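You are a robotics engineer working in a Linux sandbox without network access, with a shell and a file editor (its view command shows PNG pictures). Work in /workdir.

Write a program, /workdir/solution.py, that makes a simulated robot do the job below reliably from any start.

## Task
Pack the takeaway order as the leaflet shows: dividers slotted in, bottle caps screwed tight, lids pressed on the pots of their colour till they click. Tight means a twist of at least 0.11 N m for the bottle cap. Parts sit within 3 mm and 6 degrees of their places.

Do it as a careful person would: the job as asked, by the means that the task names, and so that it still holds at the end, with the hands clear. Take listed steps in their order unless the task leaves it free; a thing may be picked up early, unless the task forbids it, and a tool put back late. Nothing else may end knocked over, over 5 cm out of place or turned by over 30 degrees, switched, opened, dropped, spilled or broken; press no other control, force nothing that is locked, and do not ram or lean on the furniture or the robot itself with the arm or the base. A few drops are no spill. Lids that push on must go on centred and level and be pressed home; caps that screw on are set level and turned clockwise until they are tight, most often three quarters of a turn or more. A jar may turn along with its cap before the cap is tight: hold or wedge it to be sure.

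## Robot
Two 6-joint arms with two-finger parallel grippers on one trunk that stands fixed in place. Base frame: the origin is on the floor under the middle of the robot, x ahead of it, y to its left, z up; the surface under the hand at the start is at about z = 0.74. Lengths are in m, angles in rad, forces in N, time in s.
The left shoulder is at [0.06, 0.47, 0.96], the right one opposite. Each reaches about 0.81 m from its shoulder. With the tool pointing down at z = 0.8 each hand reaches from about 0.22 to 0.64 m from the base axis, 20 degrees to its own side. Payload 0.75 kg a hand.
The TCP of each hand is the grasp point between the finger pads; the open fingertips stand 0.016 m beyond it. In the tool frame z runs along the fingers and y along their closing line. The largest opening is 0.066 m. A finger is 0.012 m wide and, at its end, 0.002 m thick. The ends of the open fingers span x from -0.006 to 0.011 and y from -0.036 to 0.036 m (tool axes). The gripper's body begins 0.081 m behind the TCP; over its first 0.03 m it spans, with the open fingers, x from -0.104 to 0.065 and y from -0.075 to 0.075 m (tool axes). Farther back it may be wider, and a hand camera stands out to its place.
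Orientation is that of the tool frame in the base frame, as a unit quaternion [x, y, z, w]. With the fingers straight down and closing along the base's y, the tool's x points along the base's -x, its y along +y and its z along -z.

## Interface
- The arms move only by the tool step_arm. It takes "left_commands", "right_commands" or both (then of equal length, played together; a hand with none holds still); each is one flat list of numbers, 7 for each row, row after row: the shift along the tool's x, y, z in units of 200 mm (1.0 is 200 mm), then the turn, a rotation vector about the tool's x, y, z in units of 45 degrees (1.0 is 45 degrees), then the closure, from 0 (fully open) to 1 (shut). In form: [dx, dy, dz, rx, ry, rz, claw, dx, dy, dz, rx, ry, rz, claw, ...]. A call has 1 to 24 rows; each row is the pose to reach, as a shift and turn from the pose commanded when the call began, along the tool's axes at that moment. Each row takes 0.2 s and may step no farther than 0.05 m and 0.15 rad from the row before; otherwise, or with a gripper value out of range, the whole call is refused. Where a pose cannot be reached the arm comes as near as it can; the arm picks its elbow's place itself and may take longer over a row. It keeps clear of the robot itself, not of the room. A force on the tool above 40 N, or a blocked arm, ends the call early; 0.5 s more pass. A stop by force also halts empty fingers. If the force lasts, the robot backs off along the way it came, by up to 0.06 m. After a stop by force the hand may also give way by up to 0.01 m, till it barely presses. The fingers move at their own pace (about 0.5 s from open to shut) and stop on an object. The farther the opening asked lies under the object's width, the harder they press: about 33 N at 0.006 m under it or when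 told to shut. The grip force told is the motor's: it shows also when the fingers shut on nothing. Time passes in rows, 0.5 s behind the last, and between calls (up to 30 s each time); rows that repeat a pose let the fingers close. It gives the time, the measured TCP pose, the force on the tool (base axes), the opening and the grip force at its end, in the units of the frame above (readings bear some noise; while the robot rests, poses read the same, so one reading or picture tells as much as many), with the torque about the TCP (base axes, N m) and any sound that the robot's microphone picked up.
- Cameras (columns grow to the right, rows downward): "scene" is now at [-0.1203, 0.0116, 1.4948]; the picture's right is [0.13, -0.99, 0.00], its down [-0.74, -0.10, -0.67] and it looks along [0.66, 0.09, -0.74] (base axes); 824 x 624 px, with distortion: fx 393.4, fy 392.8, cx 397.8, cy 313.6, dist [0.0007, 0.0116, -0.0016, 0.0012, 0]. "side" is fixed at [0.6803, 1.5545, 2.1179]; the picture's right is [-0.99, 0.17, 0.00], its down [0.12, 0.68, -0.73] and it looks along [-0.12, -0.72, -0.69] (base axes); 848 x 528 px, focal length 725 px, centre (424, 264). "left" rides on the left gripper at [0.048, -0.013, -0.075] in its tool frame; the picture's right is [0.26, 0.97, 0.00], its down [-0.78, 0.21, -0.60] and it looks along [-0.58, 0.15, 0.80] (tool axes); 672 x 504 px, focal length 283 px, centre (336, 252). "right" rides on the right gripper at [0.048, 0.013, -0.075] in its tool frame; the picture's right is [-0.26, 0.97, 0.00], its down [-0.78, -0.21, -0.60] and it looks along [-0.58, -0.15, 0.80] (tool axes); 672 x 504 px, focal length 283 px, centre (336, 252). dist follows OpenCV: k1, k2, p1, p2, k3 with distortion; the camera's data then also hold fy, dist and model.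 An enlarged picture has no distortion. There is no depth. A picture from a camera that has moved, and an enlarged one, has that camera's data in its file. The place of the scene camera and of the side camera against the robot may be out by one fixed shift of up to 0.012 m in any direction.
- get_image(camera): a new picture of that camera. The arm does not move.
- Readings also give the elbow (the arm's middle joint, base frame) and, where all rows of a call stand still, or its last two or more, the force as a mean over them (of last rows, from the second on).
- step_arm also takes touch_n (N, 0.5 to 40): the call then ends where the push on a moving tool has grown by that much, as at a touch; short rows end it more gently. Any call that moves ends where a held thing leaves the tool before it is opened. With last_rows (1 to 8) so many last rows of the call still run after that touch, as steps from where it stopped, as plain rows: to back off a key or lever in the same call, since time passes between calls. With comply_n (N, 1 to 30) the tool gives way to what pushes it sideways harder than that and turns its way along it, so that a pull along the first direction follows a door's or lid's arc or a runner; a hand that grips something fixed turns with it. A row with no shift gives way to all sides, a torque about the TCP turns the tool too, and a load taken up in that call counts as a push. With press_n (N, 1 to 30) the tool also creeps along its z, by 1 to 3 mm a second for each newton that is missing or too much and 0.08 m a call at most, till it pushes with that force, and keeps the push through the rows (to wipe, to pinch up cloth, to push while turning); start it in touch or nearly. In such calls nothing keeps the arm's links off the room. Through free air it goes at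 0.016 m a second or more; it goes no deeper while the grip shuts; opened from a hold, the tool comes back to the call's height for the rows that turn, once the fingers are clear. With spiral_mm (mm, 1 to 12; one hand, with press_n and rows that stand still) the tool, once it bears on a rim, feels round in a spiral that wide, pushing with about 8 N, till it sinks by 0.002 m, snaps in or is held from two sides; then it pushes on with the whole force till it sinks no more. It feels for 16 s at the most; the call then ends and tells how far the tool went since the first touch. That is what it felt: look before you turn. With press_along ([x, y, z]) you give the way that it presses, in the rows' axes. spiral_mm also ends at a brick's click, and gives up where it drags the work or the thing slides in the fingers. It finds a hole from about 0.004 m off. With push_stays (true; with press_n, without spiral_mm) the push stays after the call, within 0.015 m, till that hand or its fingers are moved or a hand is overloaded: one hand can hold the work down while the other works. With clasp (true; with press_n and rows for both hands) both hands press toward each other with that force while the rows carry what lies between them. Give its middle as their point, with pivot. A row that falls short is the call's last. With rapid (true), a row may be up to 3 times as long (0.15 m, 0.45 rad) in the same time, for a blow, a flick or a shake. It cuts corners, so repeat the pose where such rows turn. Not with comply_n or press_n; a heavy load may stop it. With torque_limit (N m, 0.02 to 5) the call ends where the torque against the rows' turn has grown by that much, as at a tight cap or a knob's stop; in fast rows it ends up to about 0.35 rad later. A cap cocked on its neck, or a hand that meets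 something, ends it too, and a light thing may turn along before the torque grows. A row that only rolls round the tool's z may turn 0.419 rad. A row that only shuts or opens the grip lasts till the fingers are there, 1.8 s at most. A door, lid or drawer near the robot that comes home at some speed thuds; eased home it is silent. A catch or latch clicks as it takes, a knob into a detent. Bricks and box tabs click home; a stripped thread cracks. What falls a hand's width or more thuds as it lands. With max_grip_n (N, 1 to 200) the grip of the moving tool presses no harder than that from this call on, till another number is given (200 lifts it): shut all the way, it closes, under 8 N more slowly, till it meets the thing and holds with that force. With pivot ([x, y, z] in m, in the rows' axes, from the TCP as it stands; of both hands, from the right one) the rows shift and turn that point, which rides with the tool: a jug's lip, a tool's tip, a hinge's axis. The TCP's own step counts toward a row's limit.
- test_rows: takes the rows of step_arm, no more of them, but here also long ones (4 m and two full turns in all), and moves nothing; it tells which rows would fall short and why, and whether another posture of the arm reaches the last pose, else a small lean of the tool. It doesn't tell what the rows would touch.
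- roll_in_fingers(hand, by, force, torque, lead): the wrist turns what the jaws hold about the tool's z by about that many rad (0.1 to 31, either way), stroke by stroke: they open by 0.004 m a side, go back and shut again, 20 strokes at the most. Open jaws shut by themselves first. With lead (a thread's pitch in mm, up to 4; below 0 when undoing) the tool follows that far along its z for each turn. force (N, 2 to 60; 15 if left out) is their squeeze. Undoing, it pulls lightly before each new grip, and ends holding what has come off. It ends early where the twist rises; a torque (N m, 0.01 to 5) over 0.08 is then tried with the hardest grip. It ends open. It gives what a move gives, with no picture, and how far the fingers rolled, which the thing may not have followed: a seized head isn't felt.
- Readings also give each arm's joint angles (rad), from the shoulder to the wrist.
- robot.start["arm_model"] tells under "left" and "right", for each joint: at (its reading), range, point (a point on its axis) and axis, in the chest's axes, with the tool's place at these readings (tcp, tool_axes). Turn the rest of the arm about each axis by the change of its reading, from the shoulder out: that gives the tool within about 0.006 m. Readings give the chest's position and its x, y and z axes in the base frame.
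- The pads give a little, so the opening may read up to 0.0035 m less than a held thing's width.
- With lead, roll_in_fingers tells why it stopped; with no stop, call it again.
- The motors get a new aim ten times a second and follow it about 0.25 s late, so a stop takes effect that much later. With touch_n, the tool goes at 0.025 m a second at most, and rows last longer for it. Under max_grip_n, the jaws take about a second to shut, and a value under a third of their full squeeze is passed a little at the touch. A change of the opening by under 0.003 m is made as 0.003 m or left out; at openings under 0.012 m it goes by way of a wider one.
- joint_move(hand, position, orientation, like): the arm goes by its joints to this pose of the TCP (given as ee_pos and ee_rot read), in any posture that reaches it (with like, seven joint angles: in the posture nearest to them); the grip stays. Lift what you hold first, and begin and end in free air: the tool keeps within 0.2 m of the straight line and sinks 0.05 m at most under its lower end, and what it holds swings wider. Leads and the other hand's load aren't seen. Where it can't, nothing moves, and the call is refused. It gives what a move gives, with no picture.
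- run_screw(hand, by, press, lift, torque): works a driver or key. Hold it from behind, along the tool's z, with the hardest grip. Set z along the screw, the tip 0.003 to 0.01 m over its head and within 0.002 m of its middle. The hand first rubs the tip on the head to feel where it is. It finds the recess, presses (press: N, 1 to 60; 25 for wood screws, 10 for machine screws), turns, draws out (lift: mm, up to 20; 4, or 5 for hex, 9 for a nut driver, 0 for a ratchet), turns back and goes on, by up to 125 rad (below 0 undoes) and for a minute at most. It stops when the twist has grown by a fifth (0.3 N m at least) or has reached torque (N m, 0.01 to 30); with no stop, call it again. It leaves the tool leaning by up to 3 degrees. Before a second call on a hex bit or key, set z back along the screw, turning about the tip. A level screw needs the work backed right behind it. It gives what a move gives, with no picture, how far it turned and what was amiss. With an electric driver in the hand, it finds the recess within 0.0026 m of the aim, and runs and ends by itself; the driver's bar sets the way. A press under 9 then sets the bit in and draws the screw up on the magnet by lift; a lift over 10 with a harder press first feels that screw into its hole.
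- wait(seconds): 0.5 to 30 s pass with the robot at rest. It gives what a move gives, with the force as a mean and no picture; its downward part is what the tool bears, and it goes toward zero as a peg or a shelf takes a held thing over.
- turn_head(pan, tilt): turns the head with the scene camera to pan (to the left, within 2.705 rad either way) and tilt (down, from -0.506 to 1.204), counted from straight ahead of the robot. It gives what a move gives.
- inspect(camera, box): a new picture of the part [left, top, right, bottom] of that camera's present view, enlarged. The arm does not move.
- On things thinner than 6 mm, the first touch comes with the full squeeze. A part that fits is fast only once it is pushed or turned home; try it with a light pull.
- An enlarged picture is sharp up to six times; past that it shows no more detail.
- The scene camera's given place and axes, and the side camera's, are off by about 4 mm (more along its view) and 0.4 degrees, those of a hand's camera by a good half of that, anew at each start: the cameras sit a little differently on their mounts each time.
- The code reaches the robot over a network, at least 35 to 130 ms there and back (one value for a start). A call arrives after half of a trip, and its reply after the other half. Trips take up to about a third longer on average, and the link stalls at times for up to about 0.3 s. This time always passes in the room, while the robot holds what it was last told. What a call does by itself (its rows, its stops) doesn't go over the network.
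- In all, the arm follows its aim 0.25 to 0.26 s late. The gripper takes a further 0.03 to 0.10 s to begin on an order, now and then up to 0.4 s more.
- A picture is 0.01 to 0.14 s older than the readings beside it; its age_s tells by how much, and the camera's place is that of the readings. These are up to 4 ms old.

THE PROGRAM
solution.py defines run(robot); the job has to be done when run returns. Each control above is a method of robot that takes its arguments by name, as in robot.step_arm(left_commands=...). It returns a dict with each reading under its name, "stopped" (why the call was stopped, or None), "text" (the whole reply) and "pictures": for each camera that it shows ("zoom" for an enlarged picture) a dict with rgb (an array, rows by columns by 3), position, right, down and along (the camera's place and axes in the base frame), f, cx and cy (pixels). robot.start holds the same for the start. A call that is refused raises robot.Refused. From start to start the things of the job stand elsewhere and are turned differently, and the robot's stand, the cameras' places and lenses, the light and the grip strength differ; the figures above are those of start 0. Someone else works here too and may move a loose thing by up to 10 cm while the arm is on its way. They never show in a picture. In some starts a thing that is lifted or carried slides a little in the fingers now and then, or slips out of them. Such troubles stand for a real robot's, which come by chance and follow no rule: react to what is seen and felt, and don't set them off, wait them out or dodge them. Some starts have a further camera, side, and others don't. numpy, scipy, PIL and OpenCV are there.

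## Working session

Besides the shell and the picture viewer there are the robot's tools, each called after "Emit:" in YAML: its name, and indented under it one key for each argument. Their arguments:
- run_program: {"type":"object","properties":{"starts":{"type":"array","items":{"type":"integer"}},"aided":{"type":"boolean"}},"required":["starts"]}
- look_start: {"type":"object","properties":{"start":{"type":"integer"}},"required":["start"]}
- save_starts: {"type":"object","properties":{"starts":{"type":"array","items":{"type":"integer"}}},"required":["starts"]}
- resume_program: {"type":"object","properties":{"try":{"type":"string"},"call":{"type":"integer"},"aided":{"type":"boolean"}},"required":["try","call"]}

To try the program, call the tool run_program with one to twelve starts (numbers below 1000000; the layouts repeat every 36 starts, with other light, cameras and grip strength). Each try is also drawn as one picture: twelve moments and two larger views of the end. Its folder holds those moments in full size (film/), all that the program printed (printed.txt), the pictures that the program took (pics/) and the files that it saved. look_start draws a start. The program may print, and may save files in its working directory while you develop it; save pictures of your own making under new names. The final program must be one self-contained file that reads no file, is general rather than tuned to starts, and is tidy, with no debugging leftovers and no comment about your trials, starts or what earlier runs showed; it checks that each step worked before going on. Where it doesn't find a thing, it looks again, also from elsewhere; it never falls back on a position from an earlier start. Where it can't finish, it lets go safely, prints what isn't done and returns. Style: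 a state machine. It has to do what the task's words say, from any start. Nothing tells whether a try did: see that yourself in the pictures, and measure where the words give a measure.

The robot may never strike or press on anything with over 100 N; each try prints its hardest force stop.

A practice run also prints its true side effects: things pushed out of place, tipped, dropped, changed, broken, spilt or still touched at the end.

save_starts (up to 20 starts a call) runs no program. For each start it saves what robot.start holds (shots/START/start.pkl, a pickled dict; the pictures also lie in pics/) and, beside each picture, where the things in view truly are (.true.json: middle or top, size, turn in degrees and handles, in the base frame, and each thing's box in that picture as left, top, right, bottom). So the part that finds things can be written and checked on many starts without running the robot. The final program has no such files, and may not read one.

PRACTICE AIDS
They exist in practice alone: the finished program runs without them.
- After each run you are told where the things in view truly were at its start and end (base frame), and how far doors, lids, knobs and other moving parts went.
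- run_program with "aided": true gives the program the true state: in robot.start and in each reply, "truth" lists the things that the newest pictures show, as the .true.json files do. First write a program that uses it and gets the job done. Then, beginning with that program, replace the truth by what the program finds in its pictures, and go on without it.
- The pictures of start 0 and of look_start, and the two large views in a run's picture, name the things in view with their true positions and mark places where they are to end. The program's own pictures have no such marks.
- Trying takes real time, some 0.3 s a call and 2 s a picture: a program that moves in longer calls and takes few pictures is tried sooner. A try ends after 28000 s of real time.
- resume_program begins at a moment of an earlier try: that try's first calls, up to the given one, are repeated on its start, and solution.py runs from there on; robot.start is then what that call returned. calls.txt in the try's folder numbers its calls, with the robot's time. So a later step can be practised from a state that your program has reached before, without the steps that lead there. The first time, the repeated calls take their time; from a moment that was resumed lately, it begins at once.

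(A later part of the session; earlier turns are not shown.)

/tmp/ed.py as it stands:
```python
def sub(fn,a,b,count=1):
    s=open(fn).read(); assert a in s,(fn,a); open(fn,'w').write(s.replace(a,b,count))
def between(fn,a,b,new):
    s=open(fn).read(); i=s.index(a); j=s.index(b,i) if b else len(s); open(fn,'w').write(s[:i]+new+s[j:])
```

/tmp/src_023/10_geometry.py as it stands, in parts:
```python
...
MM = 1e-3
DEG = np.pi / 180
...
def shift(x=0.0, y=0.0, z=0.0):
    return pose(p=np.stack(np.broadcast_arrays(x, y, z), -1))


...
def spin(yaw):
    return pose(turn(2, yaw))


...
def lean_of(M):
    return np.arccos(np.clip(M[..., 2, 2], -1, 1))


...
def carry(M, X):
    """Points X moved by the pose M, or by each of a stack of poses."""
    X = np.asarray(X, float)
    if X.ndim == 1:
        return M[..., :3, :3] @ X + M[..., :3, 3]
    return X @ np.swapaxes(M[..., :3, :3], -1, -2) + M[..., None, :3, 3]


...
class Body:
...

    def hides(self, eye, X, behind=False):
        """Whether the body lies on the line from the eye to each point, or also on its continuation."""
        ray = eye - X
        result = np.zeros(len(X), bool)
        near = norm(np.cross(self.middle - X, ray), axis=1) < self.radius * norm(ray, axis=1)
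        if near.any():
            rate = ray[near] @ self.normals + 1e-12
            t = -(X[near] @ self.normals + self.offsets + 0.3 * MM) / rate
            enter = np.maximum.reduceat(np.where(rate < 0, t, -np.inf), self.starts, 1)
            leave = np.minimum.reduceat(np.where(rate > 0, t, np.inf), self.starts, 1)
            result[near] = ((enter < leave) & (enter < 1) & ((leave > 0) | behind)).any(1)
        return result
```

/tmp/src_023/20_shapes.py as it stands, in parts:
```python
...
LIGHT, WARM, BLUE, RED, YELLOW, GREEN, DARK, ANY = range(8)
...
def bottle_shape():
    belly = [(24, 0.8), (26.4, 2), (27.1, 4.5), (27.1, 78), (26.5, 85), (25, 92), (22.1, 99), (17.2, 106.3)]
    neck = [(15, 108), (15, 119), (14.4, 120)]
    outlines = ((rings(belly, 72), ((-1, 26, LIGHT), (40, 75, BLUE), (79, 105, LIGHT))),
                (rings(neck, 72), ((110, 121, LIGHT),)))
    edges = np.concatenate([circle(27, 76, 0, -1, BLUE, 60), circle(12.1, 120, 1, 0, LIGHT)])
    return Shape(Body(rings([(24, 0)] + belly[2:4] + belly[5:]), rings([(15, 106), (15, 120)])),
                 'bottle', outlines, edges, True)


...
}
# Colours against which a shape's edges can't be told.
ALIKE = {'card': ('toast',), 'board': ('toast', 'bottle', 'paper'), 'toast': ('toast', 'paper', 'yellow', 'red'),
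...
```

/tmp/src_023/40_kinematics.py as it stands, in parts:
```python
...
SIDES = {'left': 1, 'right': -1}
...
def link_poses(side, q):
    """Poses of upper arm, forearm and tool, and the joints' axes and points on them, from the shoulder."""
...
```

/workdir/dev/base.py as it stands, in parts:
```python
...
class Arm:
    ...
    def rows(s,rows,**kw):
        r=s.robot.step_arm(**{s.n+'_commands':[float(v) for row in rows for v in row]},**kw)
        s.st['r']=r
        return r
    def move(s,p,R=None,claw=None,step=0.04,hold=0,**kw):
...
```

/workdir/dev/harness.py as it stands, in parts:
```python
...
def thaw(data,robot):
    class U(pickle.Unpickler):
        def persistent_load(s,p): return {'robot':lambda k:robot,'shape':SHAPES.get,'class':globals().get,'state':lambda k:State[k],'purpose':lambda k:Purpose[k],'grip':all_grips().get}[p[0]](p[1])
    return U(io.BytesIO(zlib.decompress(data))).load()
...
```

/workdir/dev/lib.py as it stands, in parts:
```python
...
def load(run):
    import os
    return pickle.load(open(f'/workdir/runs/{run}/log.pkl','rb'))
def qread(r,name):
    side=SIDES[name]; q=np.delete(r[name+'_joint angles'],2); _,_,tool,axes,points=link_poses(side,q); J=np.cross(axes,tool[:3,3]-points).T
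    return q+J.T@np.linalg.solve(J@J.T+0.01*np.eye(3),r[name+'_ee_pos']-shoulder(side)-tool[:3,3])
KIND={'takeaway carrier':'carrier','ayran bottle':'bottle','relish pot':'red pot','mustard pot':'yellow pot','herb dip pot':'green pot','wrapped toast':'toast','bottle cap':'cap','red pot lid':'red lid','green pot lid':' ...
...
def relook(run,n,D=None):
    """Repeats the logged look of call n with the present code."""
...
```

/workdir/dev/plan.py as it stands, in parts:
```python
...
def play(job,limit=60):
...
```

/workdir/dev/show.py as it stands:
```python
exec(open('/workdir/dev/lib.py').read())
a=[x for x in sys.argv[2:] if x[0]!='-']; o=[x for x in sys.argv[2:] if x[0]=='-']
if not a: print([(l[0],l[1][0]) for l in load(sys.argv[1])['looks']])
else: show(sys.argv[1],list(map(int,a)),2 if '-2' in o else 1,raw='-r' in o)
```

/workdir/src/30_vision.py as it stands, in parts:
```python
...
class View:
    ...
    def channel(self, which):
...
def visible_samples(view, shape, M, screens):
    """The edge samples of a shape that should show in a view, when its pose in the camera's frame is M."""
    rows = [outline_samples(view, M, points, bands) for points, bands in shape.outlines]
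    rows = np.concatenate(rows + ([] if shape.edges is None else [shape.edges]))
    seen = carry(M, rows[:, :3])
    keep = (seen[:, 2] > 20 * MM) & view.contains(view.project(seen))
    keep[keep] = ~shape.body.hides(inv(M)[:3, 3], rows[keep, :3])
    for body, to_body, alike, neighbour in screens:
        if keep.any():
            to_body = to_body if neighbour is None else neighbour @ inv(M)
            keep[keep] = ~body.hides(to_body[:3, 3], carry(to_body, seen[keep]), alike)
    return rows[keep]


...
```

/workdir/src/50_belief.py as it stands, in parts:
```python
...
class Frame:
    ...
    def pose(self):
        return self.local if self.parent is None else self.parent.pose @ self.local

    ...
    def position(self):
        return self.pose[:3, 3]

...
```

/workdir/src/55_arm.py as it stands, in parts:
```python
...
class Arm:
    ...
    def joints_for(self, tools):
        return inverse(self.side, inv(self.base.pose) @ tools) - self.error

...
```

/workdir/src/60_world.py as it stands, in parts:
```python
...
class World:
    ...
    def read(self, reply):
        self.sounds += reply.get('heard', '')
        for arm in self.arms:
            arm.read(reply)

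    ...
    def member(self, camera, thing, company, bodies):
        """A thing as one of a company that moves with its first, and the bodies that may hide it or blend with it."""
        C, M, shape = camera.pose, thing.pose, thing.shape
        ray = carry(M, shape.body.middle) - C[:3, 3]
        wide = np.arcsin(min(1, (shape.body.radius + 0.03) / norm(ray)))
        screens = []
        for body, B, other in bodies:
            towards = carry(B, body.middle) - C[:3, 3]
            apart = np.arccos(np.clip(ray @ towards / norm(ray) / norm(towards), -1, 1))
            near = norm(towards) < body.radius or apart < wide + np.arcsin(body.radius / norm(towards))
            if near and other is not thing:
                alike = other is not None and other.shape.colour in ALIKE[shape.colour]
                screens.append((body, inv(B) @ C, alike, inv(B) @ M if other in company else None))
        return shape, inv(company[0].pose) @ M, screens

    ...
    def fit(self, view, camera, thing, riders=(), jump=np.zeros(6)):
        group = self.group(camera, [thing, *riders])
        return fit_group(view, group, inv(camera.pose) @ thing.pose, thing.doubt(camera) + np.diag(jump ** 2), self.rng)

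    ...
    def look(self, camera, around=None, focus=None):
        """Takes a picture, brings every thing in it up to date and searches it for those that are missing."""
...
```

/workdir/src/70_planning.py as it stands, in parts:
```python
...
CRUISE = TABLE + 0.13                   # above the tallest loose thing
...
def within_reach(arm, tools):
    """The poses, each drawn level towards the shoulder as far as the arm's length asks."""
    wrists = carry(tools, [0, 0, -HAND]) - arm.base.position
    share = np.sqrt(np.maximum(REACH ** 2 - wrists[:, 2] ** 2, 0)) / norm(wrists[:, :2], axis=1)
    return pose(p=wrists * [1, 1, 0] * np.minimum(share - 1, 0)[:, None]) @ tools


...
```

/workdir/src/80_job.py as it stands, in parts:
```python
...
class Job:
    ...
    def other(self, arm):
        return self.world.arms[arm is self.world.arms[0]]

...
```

```bash
cd /workdir; export OMP_NUM_THREADS=1 OPENBLAS_NUM_THREADS=1; cp -r src /tmp/src_026; python3 - <<'E'
exec(open('/workdir/dev/lib.py').read())
D=load('026_start44')
n,st,data=[m for m in D['marks'] if m[0]==194 and m[1]=='SURVEY'][0]
j=thaw(data,None); arm=j.move.arm
x,y,_=arm.held.position-arm.base.position
swing=arm.base.pose@spin(-np.arctan2(y,x))@inv(arm.base.pose)
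goal=shift(z=CRUISE+0.02-arm.held.position[2])@swing@arm.pose
p=within_reach(arm,shift(z=np.array([0,.02,.05,.08,.12]))@arm.pose); print(arm.joints_for(p))
E
for s in 37 41 40 42; do echo == $s; cat runs/026_start$s/printed.txt; done; grep -n -B8 -A8 TROUBLE runs/026_start37/notes.txt | head -80
```

```text
[[ 1.0314  1.0335  0.627  -0.1784  1.967  -0.2799]
 [ 1.0313  0.9994  0.627  -0.1814  2.0006 -0.287 ]
 [ 1.0311  0.9479  0.627  -0.1867  2.0511 -0.2982]
 [ 1.0309  0.8958  0.627  -0.1928  2.1022 -0.3101]
 [ 1.0306  0.8251  0.627  -0.2027  2.1714 -0.3277]]
== 37
choose: no hand can get at the bottle
approach: the red lid is not where it was
The order is packed.
true lr1.0 sr0.7 sr1.0 tt1.7 tt1.0 be0.7 be1.1 be1.6 cp0.7/z-5 cp1.1/z-5 cp1.6/z-5 rt1.6 yt1.1 gt0.3 rd1.6
calls 964 clock 1313.6 done 17
== 41
choose: no hand can get at the short divider
carry: stopped in row 7 (right hand): the held thing left the tool; the commanded pose is now the measured one
The order is packed.
true lr0.0 sr0.8 sr0.2 tt0.9 tt1.6 be0.9 be1.1 be1.5 cp0.9/z-5 cp1.1/z-5 cp1.5/z-5 rt0.5 yt1.2 gt1.4 rd0.5
calls 813 clock 1133.8 done 17
== 40
approach: the green pot is not where it was
check: the green lid does not show where it was left
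The order is packed.
true lr1.0 sr0.7 sr0.5 tt1.4 tt2.3 be0.5 be0.7 be0.8 cp0.5/z-5 cp0.7/z-5 cp0.8/z-5 rt0.3 yt0.9 gt1.1 rd0.3
calls 1225 clock 1659.1 done 17
== 42
grip: stopped in row 3 (right hand): the held thing left the tool; the commanded pose is now the measured one
The order is packed.
true lr0.0 sr0.5 sr0.6/y-3 tt1.2 tt1.2 be1.0 be1.6 be0.8 cp1.0/z-5 cp1.6/z-5 cp0.8/z-5 rt1.5 yt1.4 gt1.7 rd1.5
calls 1109 clock 1514.1 done 17
58- 252  342.6 CHECK bottle err [ 0.5  0.7  0.3  0.  -0.   0.1] fit 153/184
59- 252  342.6 CHOOSE bottle BRING left span 0 cost 1.3 lean 15 off 0 
60- 257  350.4 APPROACH bottle  fit 173/193
61- 265  358.2 GRIP bottle open 53.0 inhand [ 0.5 -0.2  0.3 -0.2 -0.1  0. ] fit 106/189
62- 269  367.5 CARRY bottle err [ 2.3  0.7 51.7  0.3 -0.2 -0.1] fit 105/164
63- 273  373.5 SET bottle err [ 0.1 -0.2  1.5 -0.1  0.  -0.1] fit 105/164
64- 275  375.7 RELEASE bottle  fit 105/164
65- 276  375.7 CHECK bottle err [-0.  -0.3  0.2 -0.  -0.1  0. ] fit 140/172
66: 276  375.7 TROUBLE
67- 276  375.7 CHOOSE
68- 278  379.2 RECOVER
69- 286  385.6 SURVEY
70- 286  385.6 ARRANGE
71- 286  385.6 CHOOSE bottle BRING left span 0 cost 0.4 lean 0 off 0 
72- 290  396.8 APPROACH bottle  fit 145/183
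73- 296  403.2 GRIP bottle open 52.6 inhand [-0.8 -0.2 -1.4 -0.2 -0.   0. ] fit 116/184
74- 301  414.2 CARRY bottle err [-1.   2.5 51.2  0.5 -0.1 -0.1] fit 102/165
--
180- 759 1048.7 CHOOSE green pot BRING left span 0 cost 2.1 lean 22 off 0 
181- 764 1058.0 APPROACH green pot  fit 128/129
182- 770 1063.5 GRIP green pot open 50.6 inhand [ 0.9  0.1  3.   0.2 -0.1 -0. ] fit 113/122
183- 774 1070.2 CARRY green pot err [ 1.3 -1.5 49.  -0.5 -0.4 -0.2] fit 112/121
184- 779 1076.3 SET green pot err [-0.2 -0.2  0.3 -0.1 -0.   0.1] fit 112/121
185- 781 1078.5 RELEASE green pot  fit 112/121
186- 782 1078.5 CHECK green pot err [ 0.4  0.1  0.  -0.   0.2 -0.1] fit 81/101
187- 782 1078.5 CHOOSE red lid BRING right span 0 cost 9.2 lean 0 off 0 RELAY
188: 788 1095.3 TROUBLE
189- 788 1095.3 APPROACH red lid  fit 0/100
190- 790 1097.5 RECOVER red lid  fit 0/100
191- 798 1103.8 SURVEY red lid  fit 36/39
192- 798 1103.8 ARRANGE red lid  fit 36/39
193- 798 1103.8 CHOOSE red lid BRING right span 0 cost 9.4 lean 0 off 0 RELAY
194- 801 1121.2 APPROACH red lid  fit 86/100
195- 809 1127.9 GRIP red lid open 57.8 inhand [ 0.4 -0.   1.3 -0.3 -0.3  0.1] fit 98/101
196- 813 1134.3 CARRY red lid err [-1.5 -0.1  9.9 -0.1  0.4  0.5] fit 100/101
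```

```bash
cd /workdir; export OMP_NUM_THREADS=1 OPENBLAS_NUM_THREADS=1; cat > /tmp/lowq.py <<'E'
exec(open('/workdir/dev/lib.py').read())
import glob,os
ends=[]
for run in sorted(os.path.basename(p) for p in glob.glob('/workdir/runs/02[0-9]_start*')):
    try: D=load(run)
    except Exception: continue
    mine=[]
    for k,(n,kw,r) in enumerate(D['log']):
        if n=='step_arm':
            s='left' if 'left_commands' in kw else 'right'; q=qread(r,s)
            st=[m[1] for m in D['marks'] if m[0]<k+D['first']][-1]
            if st in('APPROACH','CARRY','SURVEY','REVIEW') and not r['stopped']:
                _,_,tool,axes,points=link_poses(SIDES[s],q); J=np.c_[np.cross(axes,tool[:3,3]-points),axes]
                tau=J@np.r_[r[s+'_contact_force'],r[s+'_ft_torque']]
                ends.append((q[2],norm(r[s+'_contact_force']))); mine.append(tau)
    if len(mine)>100: print(run,np.percentile(np.abs(mine),95,axis=0).round(2),np.abs(mine).max(0).round(2))
E_=np.array(ends,float)
for lo in np.arange(.5,1.3,.05):
    s=E_[(E_[:,0]>=lo)&(E_[:,0]<lo+.05)]
    if len(s): print('q2 %.2f n %d p90 %.0f p99 %.0f maxF %.0f'%(lo,len(s),*np.percentile(s[:,1],[90,99]),s[:,1].max()))
print(pickle.load(open('/workdir/shots/0/start.pkl','rb'))['arm_model']['left'])
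E
python3 /tmp/lowq.py
```

```text
021_start0 [1.53 3.64 5.13 0.51 4.43 0.08] [2.7  5.52 5.95 0.86 5.82 0.12]
021_start1 [1.03 3.95 5.51 0.39 4.53 0.1 ] [1.56 5.04 6.67 0.83 5.92 0.13]
021_start13 [1.58 3.67 5.02 0.6  4.04 0.09] [2.91 5.65 6.05 1.08 5.08 0.15]
021_start7 [1.44 4.01 5.81 0.52 4.8  0.07] [2.41 4.97 7.04 0.89 6.37 0.12]
021_start9 [0.82 3.27 4.54 0.4  3.69 0.1 ] [1.55 4.31 5.46 0.67 5.08 0.12]
022_start10 [0.84 3.48 5.31 0.44 4.18 0.08] [2.54 4.41 6.39 0.79 5.48 0.12]
022_start11 [1.04 3.73 5.2  0.5  4.3  0.08] [2.15 4.27 5.91 0.85 4.99 0.11]
022_start12 [0.98 3.76 5.7  0.43 4.83 0.09] [1.42 4.6  6.4  0.62 5.53 0.12]
026_start37 [1.19 3.67 5.36 0.44 4.48 0.1 ] [2.19 5.34 6.38 0.89 6.52 0.12]
026_start38 [1.18 3.67 5.62 0.49 4.28 0.09] [1.85 4.51 6.53 0.86 5.29 0.12]
026_start39 [2.81 4.09 5.25 0.65 5.12 0.09] [3.45 4.63 6.62 0.91 6.23 0.11]
026_start40 [1.54 4.4  5.46 0.52 4.4  0.08] [2.94 6.65 6.13 0.85 6.28 0.13]
026_start41 [1.16 3.29 4.54 0.48 3.64 0.09] [3.03 4.55 5.17 0.84 4.35 0.13]
026_start42 [1.38 4.06 5.61 0.56 5.02 0.08] [2.46 4.79 6.51 0.8  6.29 0.12]
026_start45 [0.75 3.02 4.72 0.35 3.53 0.08] [2.39 3.99 5.76 0.91 5.18 0.11]
026_start50 [0.99 3.34 4.76 0.4  3.64 0.09] [1.8  4.33 5.43 0.66 4.72 0.11]
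026_start52 [1.58 4.5  6.07 0.3  5.53 0.09] [2.29 5.48 7.37 0.55 6.63 0.1 ]
026_start53 [1.35 4.04 5.62 0.61 4.42 0.08] [1.83 5.41 7.14 0.82 5.86 0.09]
q2 0.50 n 2 p90 28 p99 28 maxF 28
q2 0.55 n 23 p90 27 p99 29 maxF 30
q2 0.60 n 212 p90 29 p99 34 maxF 35
q2 0.65 n 156 p90 28 p99 31 maxF 34
q2 0.70 n 113 p90 27 p99 32 maxF 33
q2 0.75 n 193 p90 25 p99 30 maxF 32
q2 0.80 n 256 p90 24 p99 30 maxF 33
q2 0.85 n 219 p90 24 p99 29 maxF 30
q2 0.90 n 233 p90 22 p99 28 maxF 29
q2 0.95 n 181 p90 21 p99 27 maxF 27
q2 1.00 n 149 p90 22 p99 25 maxF 26
q2 1.05 n 99 p90 19 p99 25 maxF 26
q2 1.10 n 97 p90 19 p99 24 maxF 24
q2 1.15 n 110 p90 18 p99 22 maxF 23
q2 1.20 n 106 p90 17 p99 22 maxF 22
q2 1.25 n 122 p90 16 p99 19 maxF 21
{'at': [0.43284, 0.10018, 0.0, 1.54043, 0.00052, 1.51495, 0.43022], 'range': [[-3.05433, 3.05433], [-1.81514, 1.22173], [0.0, 0.0], [0.03491, 3.10669], [-3.05433, 3.05433], [-1.8326, 2.19911], [-3.05433, 3.05433]], 'point': [[0.06, 0.47, -0.048], [0.06, 0.47, 0.0], [0.06, 0.47, 0.0], [0.141, 0.4326, 0.2925], [0.3222, 0.3489, 0.2786], [0.4127, 0.307, 0.2716], [0.4114, 0.3076, 0.1668]], 'axis': [[0.0, 0.0, -1.0], [0.4194, 0.9078, 0.0], [0.0, 0.0, 0.0], [0.4194, 0.9078, 0.0], [-0.9056, 0.4184, 0.0699], [0.4194, 0.9078, -0.0005], [0.013, -0.0055, 0.9999]], 'slides': [False, False, False, False, False, False, False], 'tcp': [0.4102, 0.3081, 0.0718], 'tool_axes': [[-0.9999, 0.0017, 0.0122], [0.0017, 1.0, 0.0055], [-0.0122, 0.0055, -0.9999]]}
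```

```bash
cd /workdir; export OMP_NUM_THREADS=1 OPENBLAS_NUM_THREADS=1; python3 - <<'E'
exec(open('/tmp/ed.py').read())
# --- colours that blend, by channel
between('src/20_shapes.py',"# Colours against which",None,"""# Colours against which an edge can't be told in each channel.
ALIKE = {LIGHT: ('bottle', 'toast', 'paper', 'board'), WARM: ('toast', 'paper', 'yellow', 'red'), BLUE: ('blue', 'rack'),
         RED: ('red',), YELLOW: ('yellow',), GREEN: ('green',), ANY: ('toast', 'paper', 'bottle')}
""")
sub('src/10_geometry.py','''    def hides(self, eye, X, behind=False):
        """Whether the body lies on the line from the eye to each point, or also on its continuation."""''','''    def hides(self, eye, X, behind=False):
        """Whether the body lies on the line from the eye to each point, or for some points also on its continuation."""''')
sub('src/10_geometry.py',"((leave > 0) | behind)).any(1)","((leave > 0) | np.broadcast_to(behind, len(X))[near, None])).any(1)")
sub('src/30_vision.py',"""    for body, to_body, alike, neighbour in screens:
        if keep.any():
            to_body = to_body if neighbour is None else neighbour @ inv(M)
            keep[keep] = ~body.hides(to_body[:3, 3], carry(to_body, seen[keep]), alike)
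""","""    for body, to_body, blends, neighbour in screens:
        if keep.any():
            to_body = to_body if neighbour is None else neighbour @ inv(M)
            keep[keep] = ~body.hides(to_body[:3, 3], carry(to_body, seen[keep]), blends[rows[keep, 9].astype(int)])
""")
sub('src/60_world.py',"""                alike = other is not None and other.shape.colour in ALIKE[shape.colour]
                screens.append((body, inv(B) @ C, alike, inv(B) @ M if other in company else None))""","""                blends = np.array([other is not None and other.shape.colour in ALIKE.get(c, ()) for c in range(ANY + 1)])
                screens.append((body, inv(B) @ C, blends, inv(B) @ M if other in company else None))""")
E
cat > dev/fits.py <<'E'
"""fits.py OUT RUN...: re-runs logged looks; saves share and true error of the thing in play."""
exec(open('/workdir/dev/lib.py').read())
import os
out={}; STEP=int(os.environ.get('STEP',3)); KINDS=os.environ.get('KINDS')
for run in sys.argv[2:]:
    D=load(run); c=0
    for l in D['looks']:
        n=l[0]
        if n-D['first']>=len(D['log']): continue
        st=[m[1] for m in D['marks'] if m[0]<n][-1]
        if st not in('CARRY','CHECK','GRIP','APPROACH'): continue
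        c+=1
        if c%STEP: continue
        job,cam,around,pic,tr=relook(run,n,D); w=job.world; t=job.move.thing
        if KINDS and t.kind not in KINDS.split(','): continue
        w.look(cam,around); e=None
        def err(t):
            T=[x for x in tr or [] if KIND.get(x['name'],x['name'])==t.kind]; p=carry(t.pose,[0,0,t.shape.size[2]/2])
            if not T: return None
            x=min(T,key=lambda x:norm(p-x['centre'])); return np.r_[(p-x['centre'])/MM,lean_of(t.pose)/DEG-x['tilt']] if norm(p-x['centre'])<.03 else None
        out[run,n]=dict(kind=t.kind,state=st,cam=cam.name,held=bool(t.carried_by),fit=t.fit and (t.fit.matched,t.fit.expected,t.fit.good),err=err(t),lost=[x.kind for x in w.things if not x.known],
                        others=[(x.kind,x.fit.matched,x.fit.expected,x.fit.good) for x in w.things if x.fit and x is not t])
pickle.dump(out,open(sys.argv[1],'wb'))
E
cat > dev/fitcmp.py <<'E'
import pickle,sys,numpy as np
A,B=[pickle.load(open(f,'rb')) for f in sys.argv[1:3]]
keys=[k for k in A if k in B]; kinds=sorted({A[k]['kind'].split()[-1] for k in keys})
for kind in kinds:
  for held in(False,True):
    ks=[k for k in keys if A[k]['kind'].split()[-1]==kind and A[k]['held']==held]; s=''
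    if not ks: continue
    for X in(A,B):
        f=[X[k]['fit'] for k in ks]; g=[x for x in f if x]
        s+=' | none %d bad %d share %.2f/%.2f n %.0f'%(len(f)-len(g),sum(not x[2] for x in g),np.mean([x[0]/max(x[1],1) for x in g]),np.percentile([x[0]/max(x[1],1) for x in g],10),np.mean([x[0] for x in g]))
        e=np.array([X[k]['err'] for k in ks if A[k]['err'] is not None and B[k]['err'] is not None])
        if len(e): s+=' z %.2f tilt %.2f'%(np.abs(e[:,2]).mean(),np.abs(e[:,3]).mean())
    print(kind,'held' if held else 'free',len(ks),s)
for X in(A,B):
    o=[x for k in keys for x in X[k]['others']]; print('others',len(o),'bad',sum(not x[3] for x in o),'lost',sum(len(X[k]['lost']) for k in keys))
for k in keys:
    a,b=A[k],B[k]
    if a['err'] is not None and b['err'] is not None and np.abs(a['err']-b['err']).max()>1.2 or a['lost']!=b['lost'] or (a['fit'] and a['fit'][2]) and not (b['fit'] and b['fit'][2]): print(k,a['kind'],a['state'],a['cam'],a['fit'],b['fit'],None if a['err'] is None else a['err'].round(1),None if b['err'] is None else b['err'].round(1),a['lost'],b['lost'])
E
R="026_start39 026_start40 026_start51 026_start52 026_start37 026_start53"
(time SRC=/tmp/src_026 timeout 570 python3 dev/fits.py /tmp/fa.pkl $R) & (timeout 570 python3 dev/fits.py /tmp/fb.pkl $R); wait; python3 dev/fitcmp.py /tmp/fa.pkl /tmp/fb.pkl
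```

```text
bottle free 33  | none 0 bad 0 share 0.82/0.74 n 121 z 0.22 tilt 0.17 | none 0 bad 0 share 0.80/0.72 n 124 z 0.21 tilt 0.16
bottle held 27  | none 0 bad 4 share 0.64/0.50 n 72 z 0.79 tilt 0.51 | none 0 bad 1 share 0.62/0.46 n 81 z 0.76 tilt 0.52
cap free 77  | none 0 bad 1 share 0.85/0.78 n 52 z 0.42 tilt 0.72 | none 0 bad 0 share 0.87/0.80 n 60 z 0.40 tilt 0.76
cap held 20  | none 6 bad 0 share 0.78/0.67 n 41 z 0.36 tilt 0.99 | none 0 bad 0 share 0.79/0.73 n 52 z 0.29 tilt 0.75
divider free 20  | none 0 bad 1 share 0.92/0.84 n 79 z 0.32 tilt 0.81 | none 0 bad 0 share 0.90/0.83 n 74 z 0.26 tilt 0.86
divider held 75  | none 9 bad 1 share 0.84/0.70 n 50 z 0.42 tilt 0.32 | none 9 bad 1 share 0.84/0.70 n 49 z 0.42 tilt 0.32
lid free 24  | none 0 bad 1 share 0.93/0.86 n 74 z 0.33 tilt 0.24 | none 0 bad 0 share 0.93/0.86 n 74 z 0.33 tilt 0.25
lid held 13  | none 0 bad 0 share 0.95/0.90 n 85 z 0.36 tilt 0.27 | none 0 bad 0 share 0.94/0.91 n 87 z 0.39 tilt 0.27
pot free 26  | none 1 bad 0 share 0.95/0.84 n 98 z 0.40 tilt 0.42 | none 1 bad 0 share 0.94/0.83 n 100 z 0.39 tilt 0.36
pot held 16  | none 0 bad 0 share 0.91/0.78 n 96 z 0.55 tilt 0.35 | none 0 bad 0 share 0.89/0.78 n 103 z 0.51 tilt 0.38
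toast free 21  | none 0 bad 0 share 0.95/0.89 n 105 z 0.28 tilt 0.35 | none 0 bad 0 share 0.95/0.89 n 105 z 0.28 tilt 0.35
toast held 36  | none 1 bad 0 share 0.79/0.60 n 67 z 0.65 tilt 0.32 | none 1 bad 0 share 0.79/0.60 n 67 z 0.65 tilt 0.32
others 2510 bad 92 lost 28
others 2553 bad 91 lost 28
('026_start39', 338) cap APPROACH left (23, 32, np.True_) (57, 69, np.True_) [-2.  -0.3  2.3  0.6] [-1.2 -0.1  0.9  2.2] [] []
('026_start39', 535) cap CHECK right (0, 22, False) (55, 69, np.True_) [ -1.9 -10.7  -0.8   1. ] [ 0.5  0.8 -0.4  1. ] [] []
('026_start39', 1000) short divider APPROACH right (69, 69, np.False_) (46, 64, np.True_) [-2.1 -3.  -1.6  2.7] [-2.7 -0.3 -0.5  3.6] [] []
('026_start40', 318) cap CARRY left (21, 33, np.True_) (50, 65, np.True_) [ 0.6 -0.1 -1.2  5.8] [ 0.2  0.2  0.2 -0.8] [] []
('026_start40', 994) yellow pot CHECK left (89, 100, np.True_) (88, 117, np.True_) [-0.6 -1.2 -1.1  1.9] [-0.9 -0.8 -0.7  0.4] [] []
('026_start51', 280) bottle CARRY left (35, 79, False) (58, 130, np.True_) [-1.8  0.6  3.7  0.1] [-2.   1.1 -2.5 -0.1] [] []
real	2m33.766s
user	2m30.720s
sys	0m1.220s
```

```bash
cd /workdir; export OMP_NUM_THREADS=1 OPENBLAS_NUM_THREADS=1; python3 - <<'E'
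import pickle
B=pickle.load(open('/tmp/fb.pkl','rb'))
for k,v in B.items():
    if v['kind']=='bottle' and v['held']: print(k,v['state'],v['fit'],None if v['err'] is None else v['err'].round(1))
E
python3 dev/show.py 026_start51 252 256 258 282 -2
```

```text
('026_start39', 202) CARRY (56, 118, np.True_) [ 3.1 -2.3 -2.8  2.1]
('026_start39', 232) GRIP (29, 52, np.True_) [-0.  -0.1 -0.4  1. ]
('026_start39', 259) CARRY (87, 135, np.True_) [ 0.5  0.1  0.3 -0. ]
('026_start39', 286) GRIP (101, 145, np.True_) [1.3 0.7 0.2 0.5]
('026_start39', 617) GRIP (80, 125, np.True_) [-0.   1.1 -0.1  0.5]
('026_start40', 207) GRIP (113, 189, np.True_) [-0.3  0.6 -1.  -0.3]
('026_start40', 214) CARRY (92, 136, np.True_) [-0.5  0.6 -0.4  0.2]
('026_start40', 242) CARRY (57, 106, np.True_) [ 0.1  0.4  0.4 -0.1]
('026_start40', 248) CARRY (59, 84, np.True_) [-0.1  1.2 -0.1  0.6]
('026_start40', 277) CARRY (98, 149, np.True_) [-0.5 -0.1  0.7 -0.7]
('026_start40', 714) GRIP (92, 133, np.True_) [-0.9 -0.   0.3  0.4]
('026_start51', 254) CARRY (53, 110, np.True_) [ 0.4 -0.3 -1.1  0.9]
('026_start51', 280) CARRY (58, 130, np.True_) [-2.   1.1 -2.5 -0.1]
('026_start51', 298) CARRY (56, 116, np.True_) [-1.5  0.3 -0.  -0.5]
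('026_start51', 328) CARRY (55, 123, np.True_) [-0.9 -0.2  0.5  1.2]
('026_start51', 346) CARRY (46, 127, False) [-1.1 -0.1  5.8 -0.9]
('026_start52', 191) CARRY (59, 70, np.True_) [3.5 6.6 1.1 0.2]
('026_start52', 220) GRIP (115, 160, np.True_) [1.3 6.4 0.2 0.1]
('026_start52', 254) CARRY (53, 69, np.True_) [2.6 6.4 1.  0.3]
('026_start37', 239) GRIP (92, 136, np.True_) [-5.1  2.6 -0.1 -0.2]
('026_start37', 269) CARRY (107, 170, np.True_) [-4.5  2.5 -0.4 -0.6]
('026_start37', 299) CARRY (110, 175, np.True_) [-4.6  1.8  0.1 -0.4]
('026_start53', 267) GRIP (104, 167, np.True_) [-0.2  2.5 -0.1  0.1]
('026_start53', 301) CARRY (114, 174, np.True_) [ 0.7  2.1  0.3 -0.8]
('026_start53', 323) CARRY (94, 162, np.True_) [ 1.9  2.2 -0.1  0.8]
('026_start53', 494) GRIP (105, 145, np.True_) [1.  1.6 0.1 0.1]
('026_start53', 711) GRIP (100, 139, np.True_) [0.3 1.5 0.3 0.1]
252 bote:67/79 toat:19/20 missing []
256 carr:36/38 shor:36/36 bote:54/106 redt:29/29 yelt:59/60 redd:77/78 yeld:59/60 toat:24/24 missing []
258 carr:40/40 shor:41/42 bote:52/107 redt:13/16 yelt:48/48 redd:97/99 yeld:58/58 toat:24/24 missing []
282 carr:41/41 shor:0/30 bote:49/113 redt:49/52 yelt:73/75 redd:52/53 yeld:29/31 toat:21/22 missing []
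```

View /tmp/a.png

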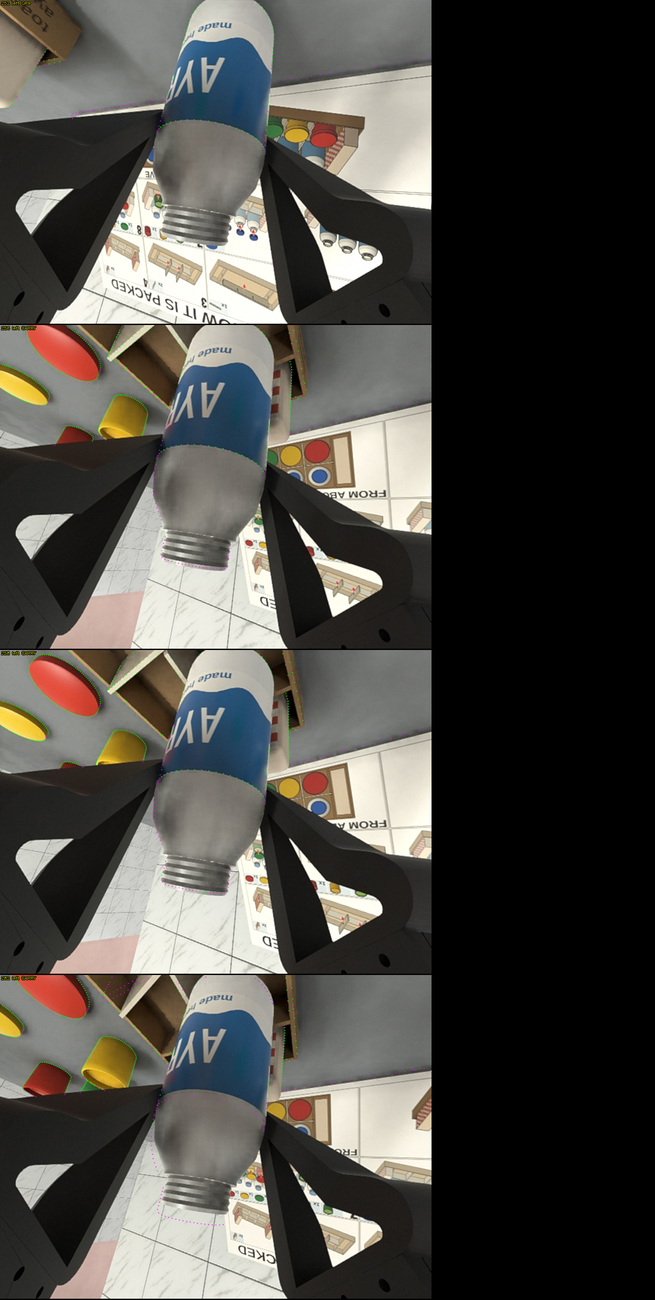

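```bash
cd /workdir; export OMP_NUM_THREADS=1 OPENBLAS_NUM_THREADS=1; cp -r src /tmp/src_b; python3 - <<'E'
exec(open('/tmp/ed.py').read())
sub('src/20_shapes.py',"(79, 105, LIGHT))),","(79, 105, ANY))),")
sub('src/20_shapes.py',"((110, 121, LIGHT),)","((110, 121, ANY),)")
E
R="026_start39 026_start40 026_start51 026_start52 026_start37 026_start53 026_start42"
export STEP=1 KINDS=bottle
sed -i "s/        job,cam,around,pic,tr=relook(run,n,D); w=job.world; t=job.move.thing/        job,cam,around,pic,tr=relook(run,n,D); w=job.world; t=job.move.thing/" dev/fits.py
(time SRC=/tmp/src_b timeout 570 python3 dev/fits.py /tmp/fa.pkl $R) & (timeout 570 python3 dev/fits.py /tmp/fb.pkl $R); wait; python3 dev/fitcmp.py /tmp/fa.pkl /tmp/fb.pkl
```

```text
bottle free 127  | none 0 bad 0 share 0.80/0.73 n 120 z 0.21 tilt 0.17 | none 0 bad 0 share 0.80/0.74 n 121 z 0.21 tilt 0.16
bottle held 85  | none 0 bad 2 share 0.64/0.48 n 86 z 0.68 tilt 0.50 | none 0 bad 0 share 0.72/0.63 n 96 z 0.45 tilt 0.44
others 1301 bad 35 lost 14
others 1301 bad 35 lost 14
('026_start39', 202) bottle CARRY left (56, 118, np.True_) (77, 117, np.True_) [ 3.1 -2.3 -2.8  2.1] [ 0.5 -0.4  0.3  0.2] [] []
('026_start51', 280) bottle CARRY left (58, 130, np.True_) (70, 108, np.True_) [-2.   1.1 -2.5 -0.1] [-1.2  0.6 -0.   0.1] [] []
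('026_start51', 282) bottle CARRY left (49, 113, False) (78, 111, np.True_) [-0.9 -0.1  5.7 -0.7] [-0.1 -0.3  1.9 -0.4] [] []
('026_start51', 344) bottle CARRY left (52, 121, np.True_) (90, 129, np.True_) [ 0.8 -0.6 -3.9  4.9] [-0.8  0.5 -0.1  1.2] [] []
('026_start51', 346) bottle CARRY left (46, 127, False) (88, 125, np.True_) [-1.1 -0.1  5.8 -0.9] [-1.1 -0.2  2.  -1.1] [] []
real	2m20.455s
user	2m16.906s
sys	0m1.627s
```

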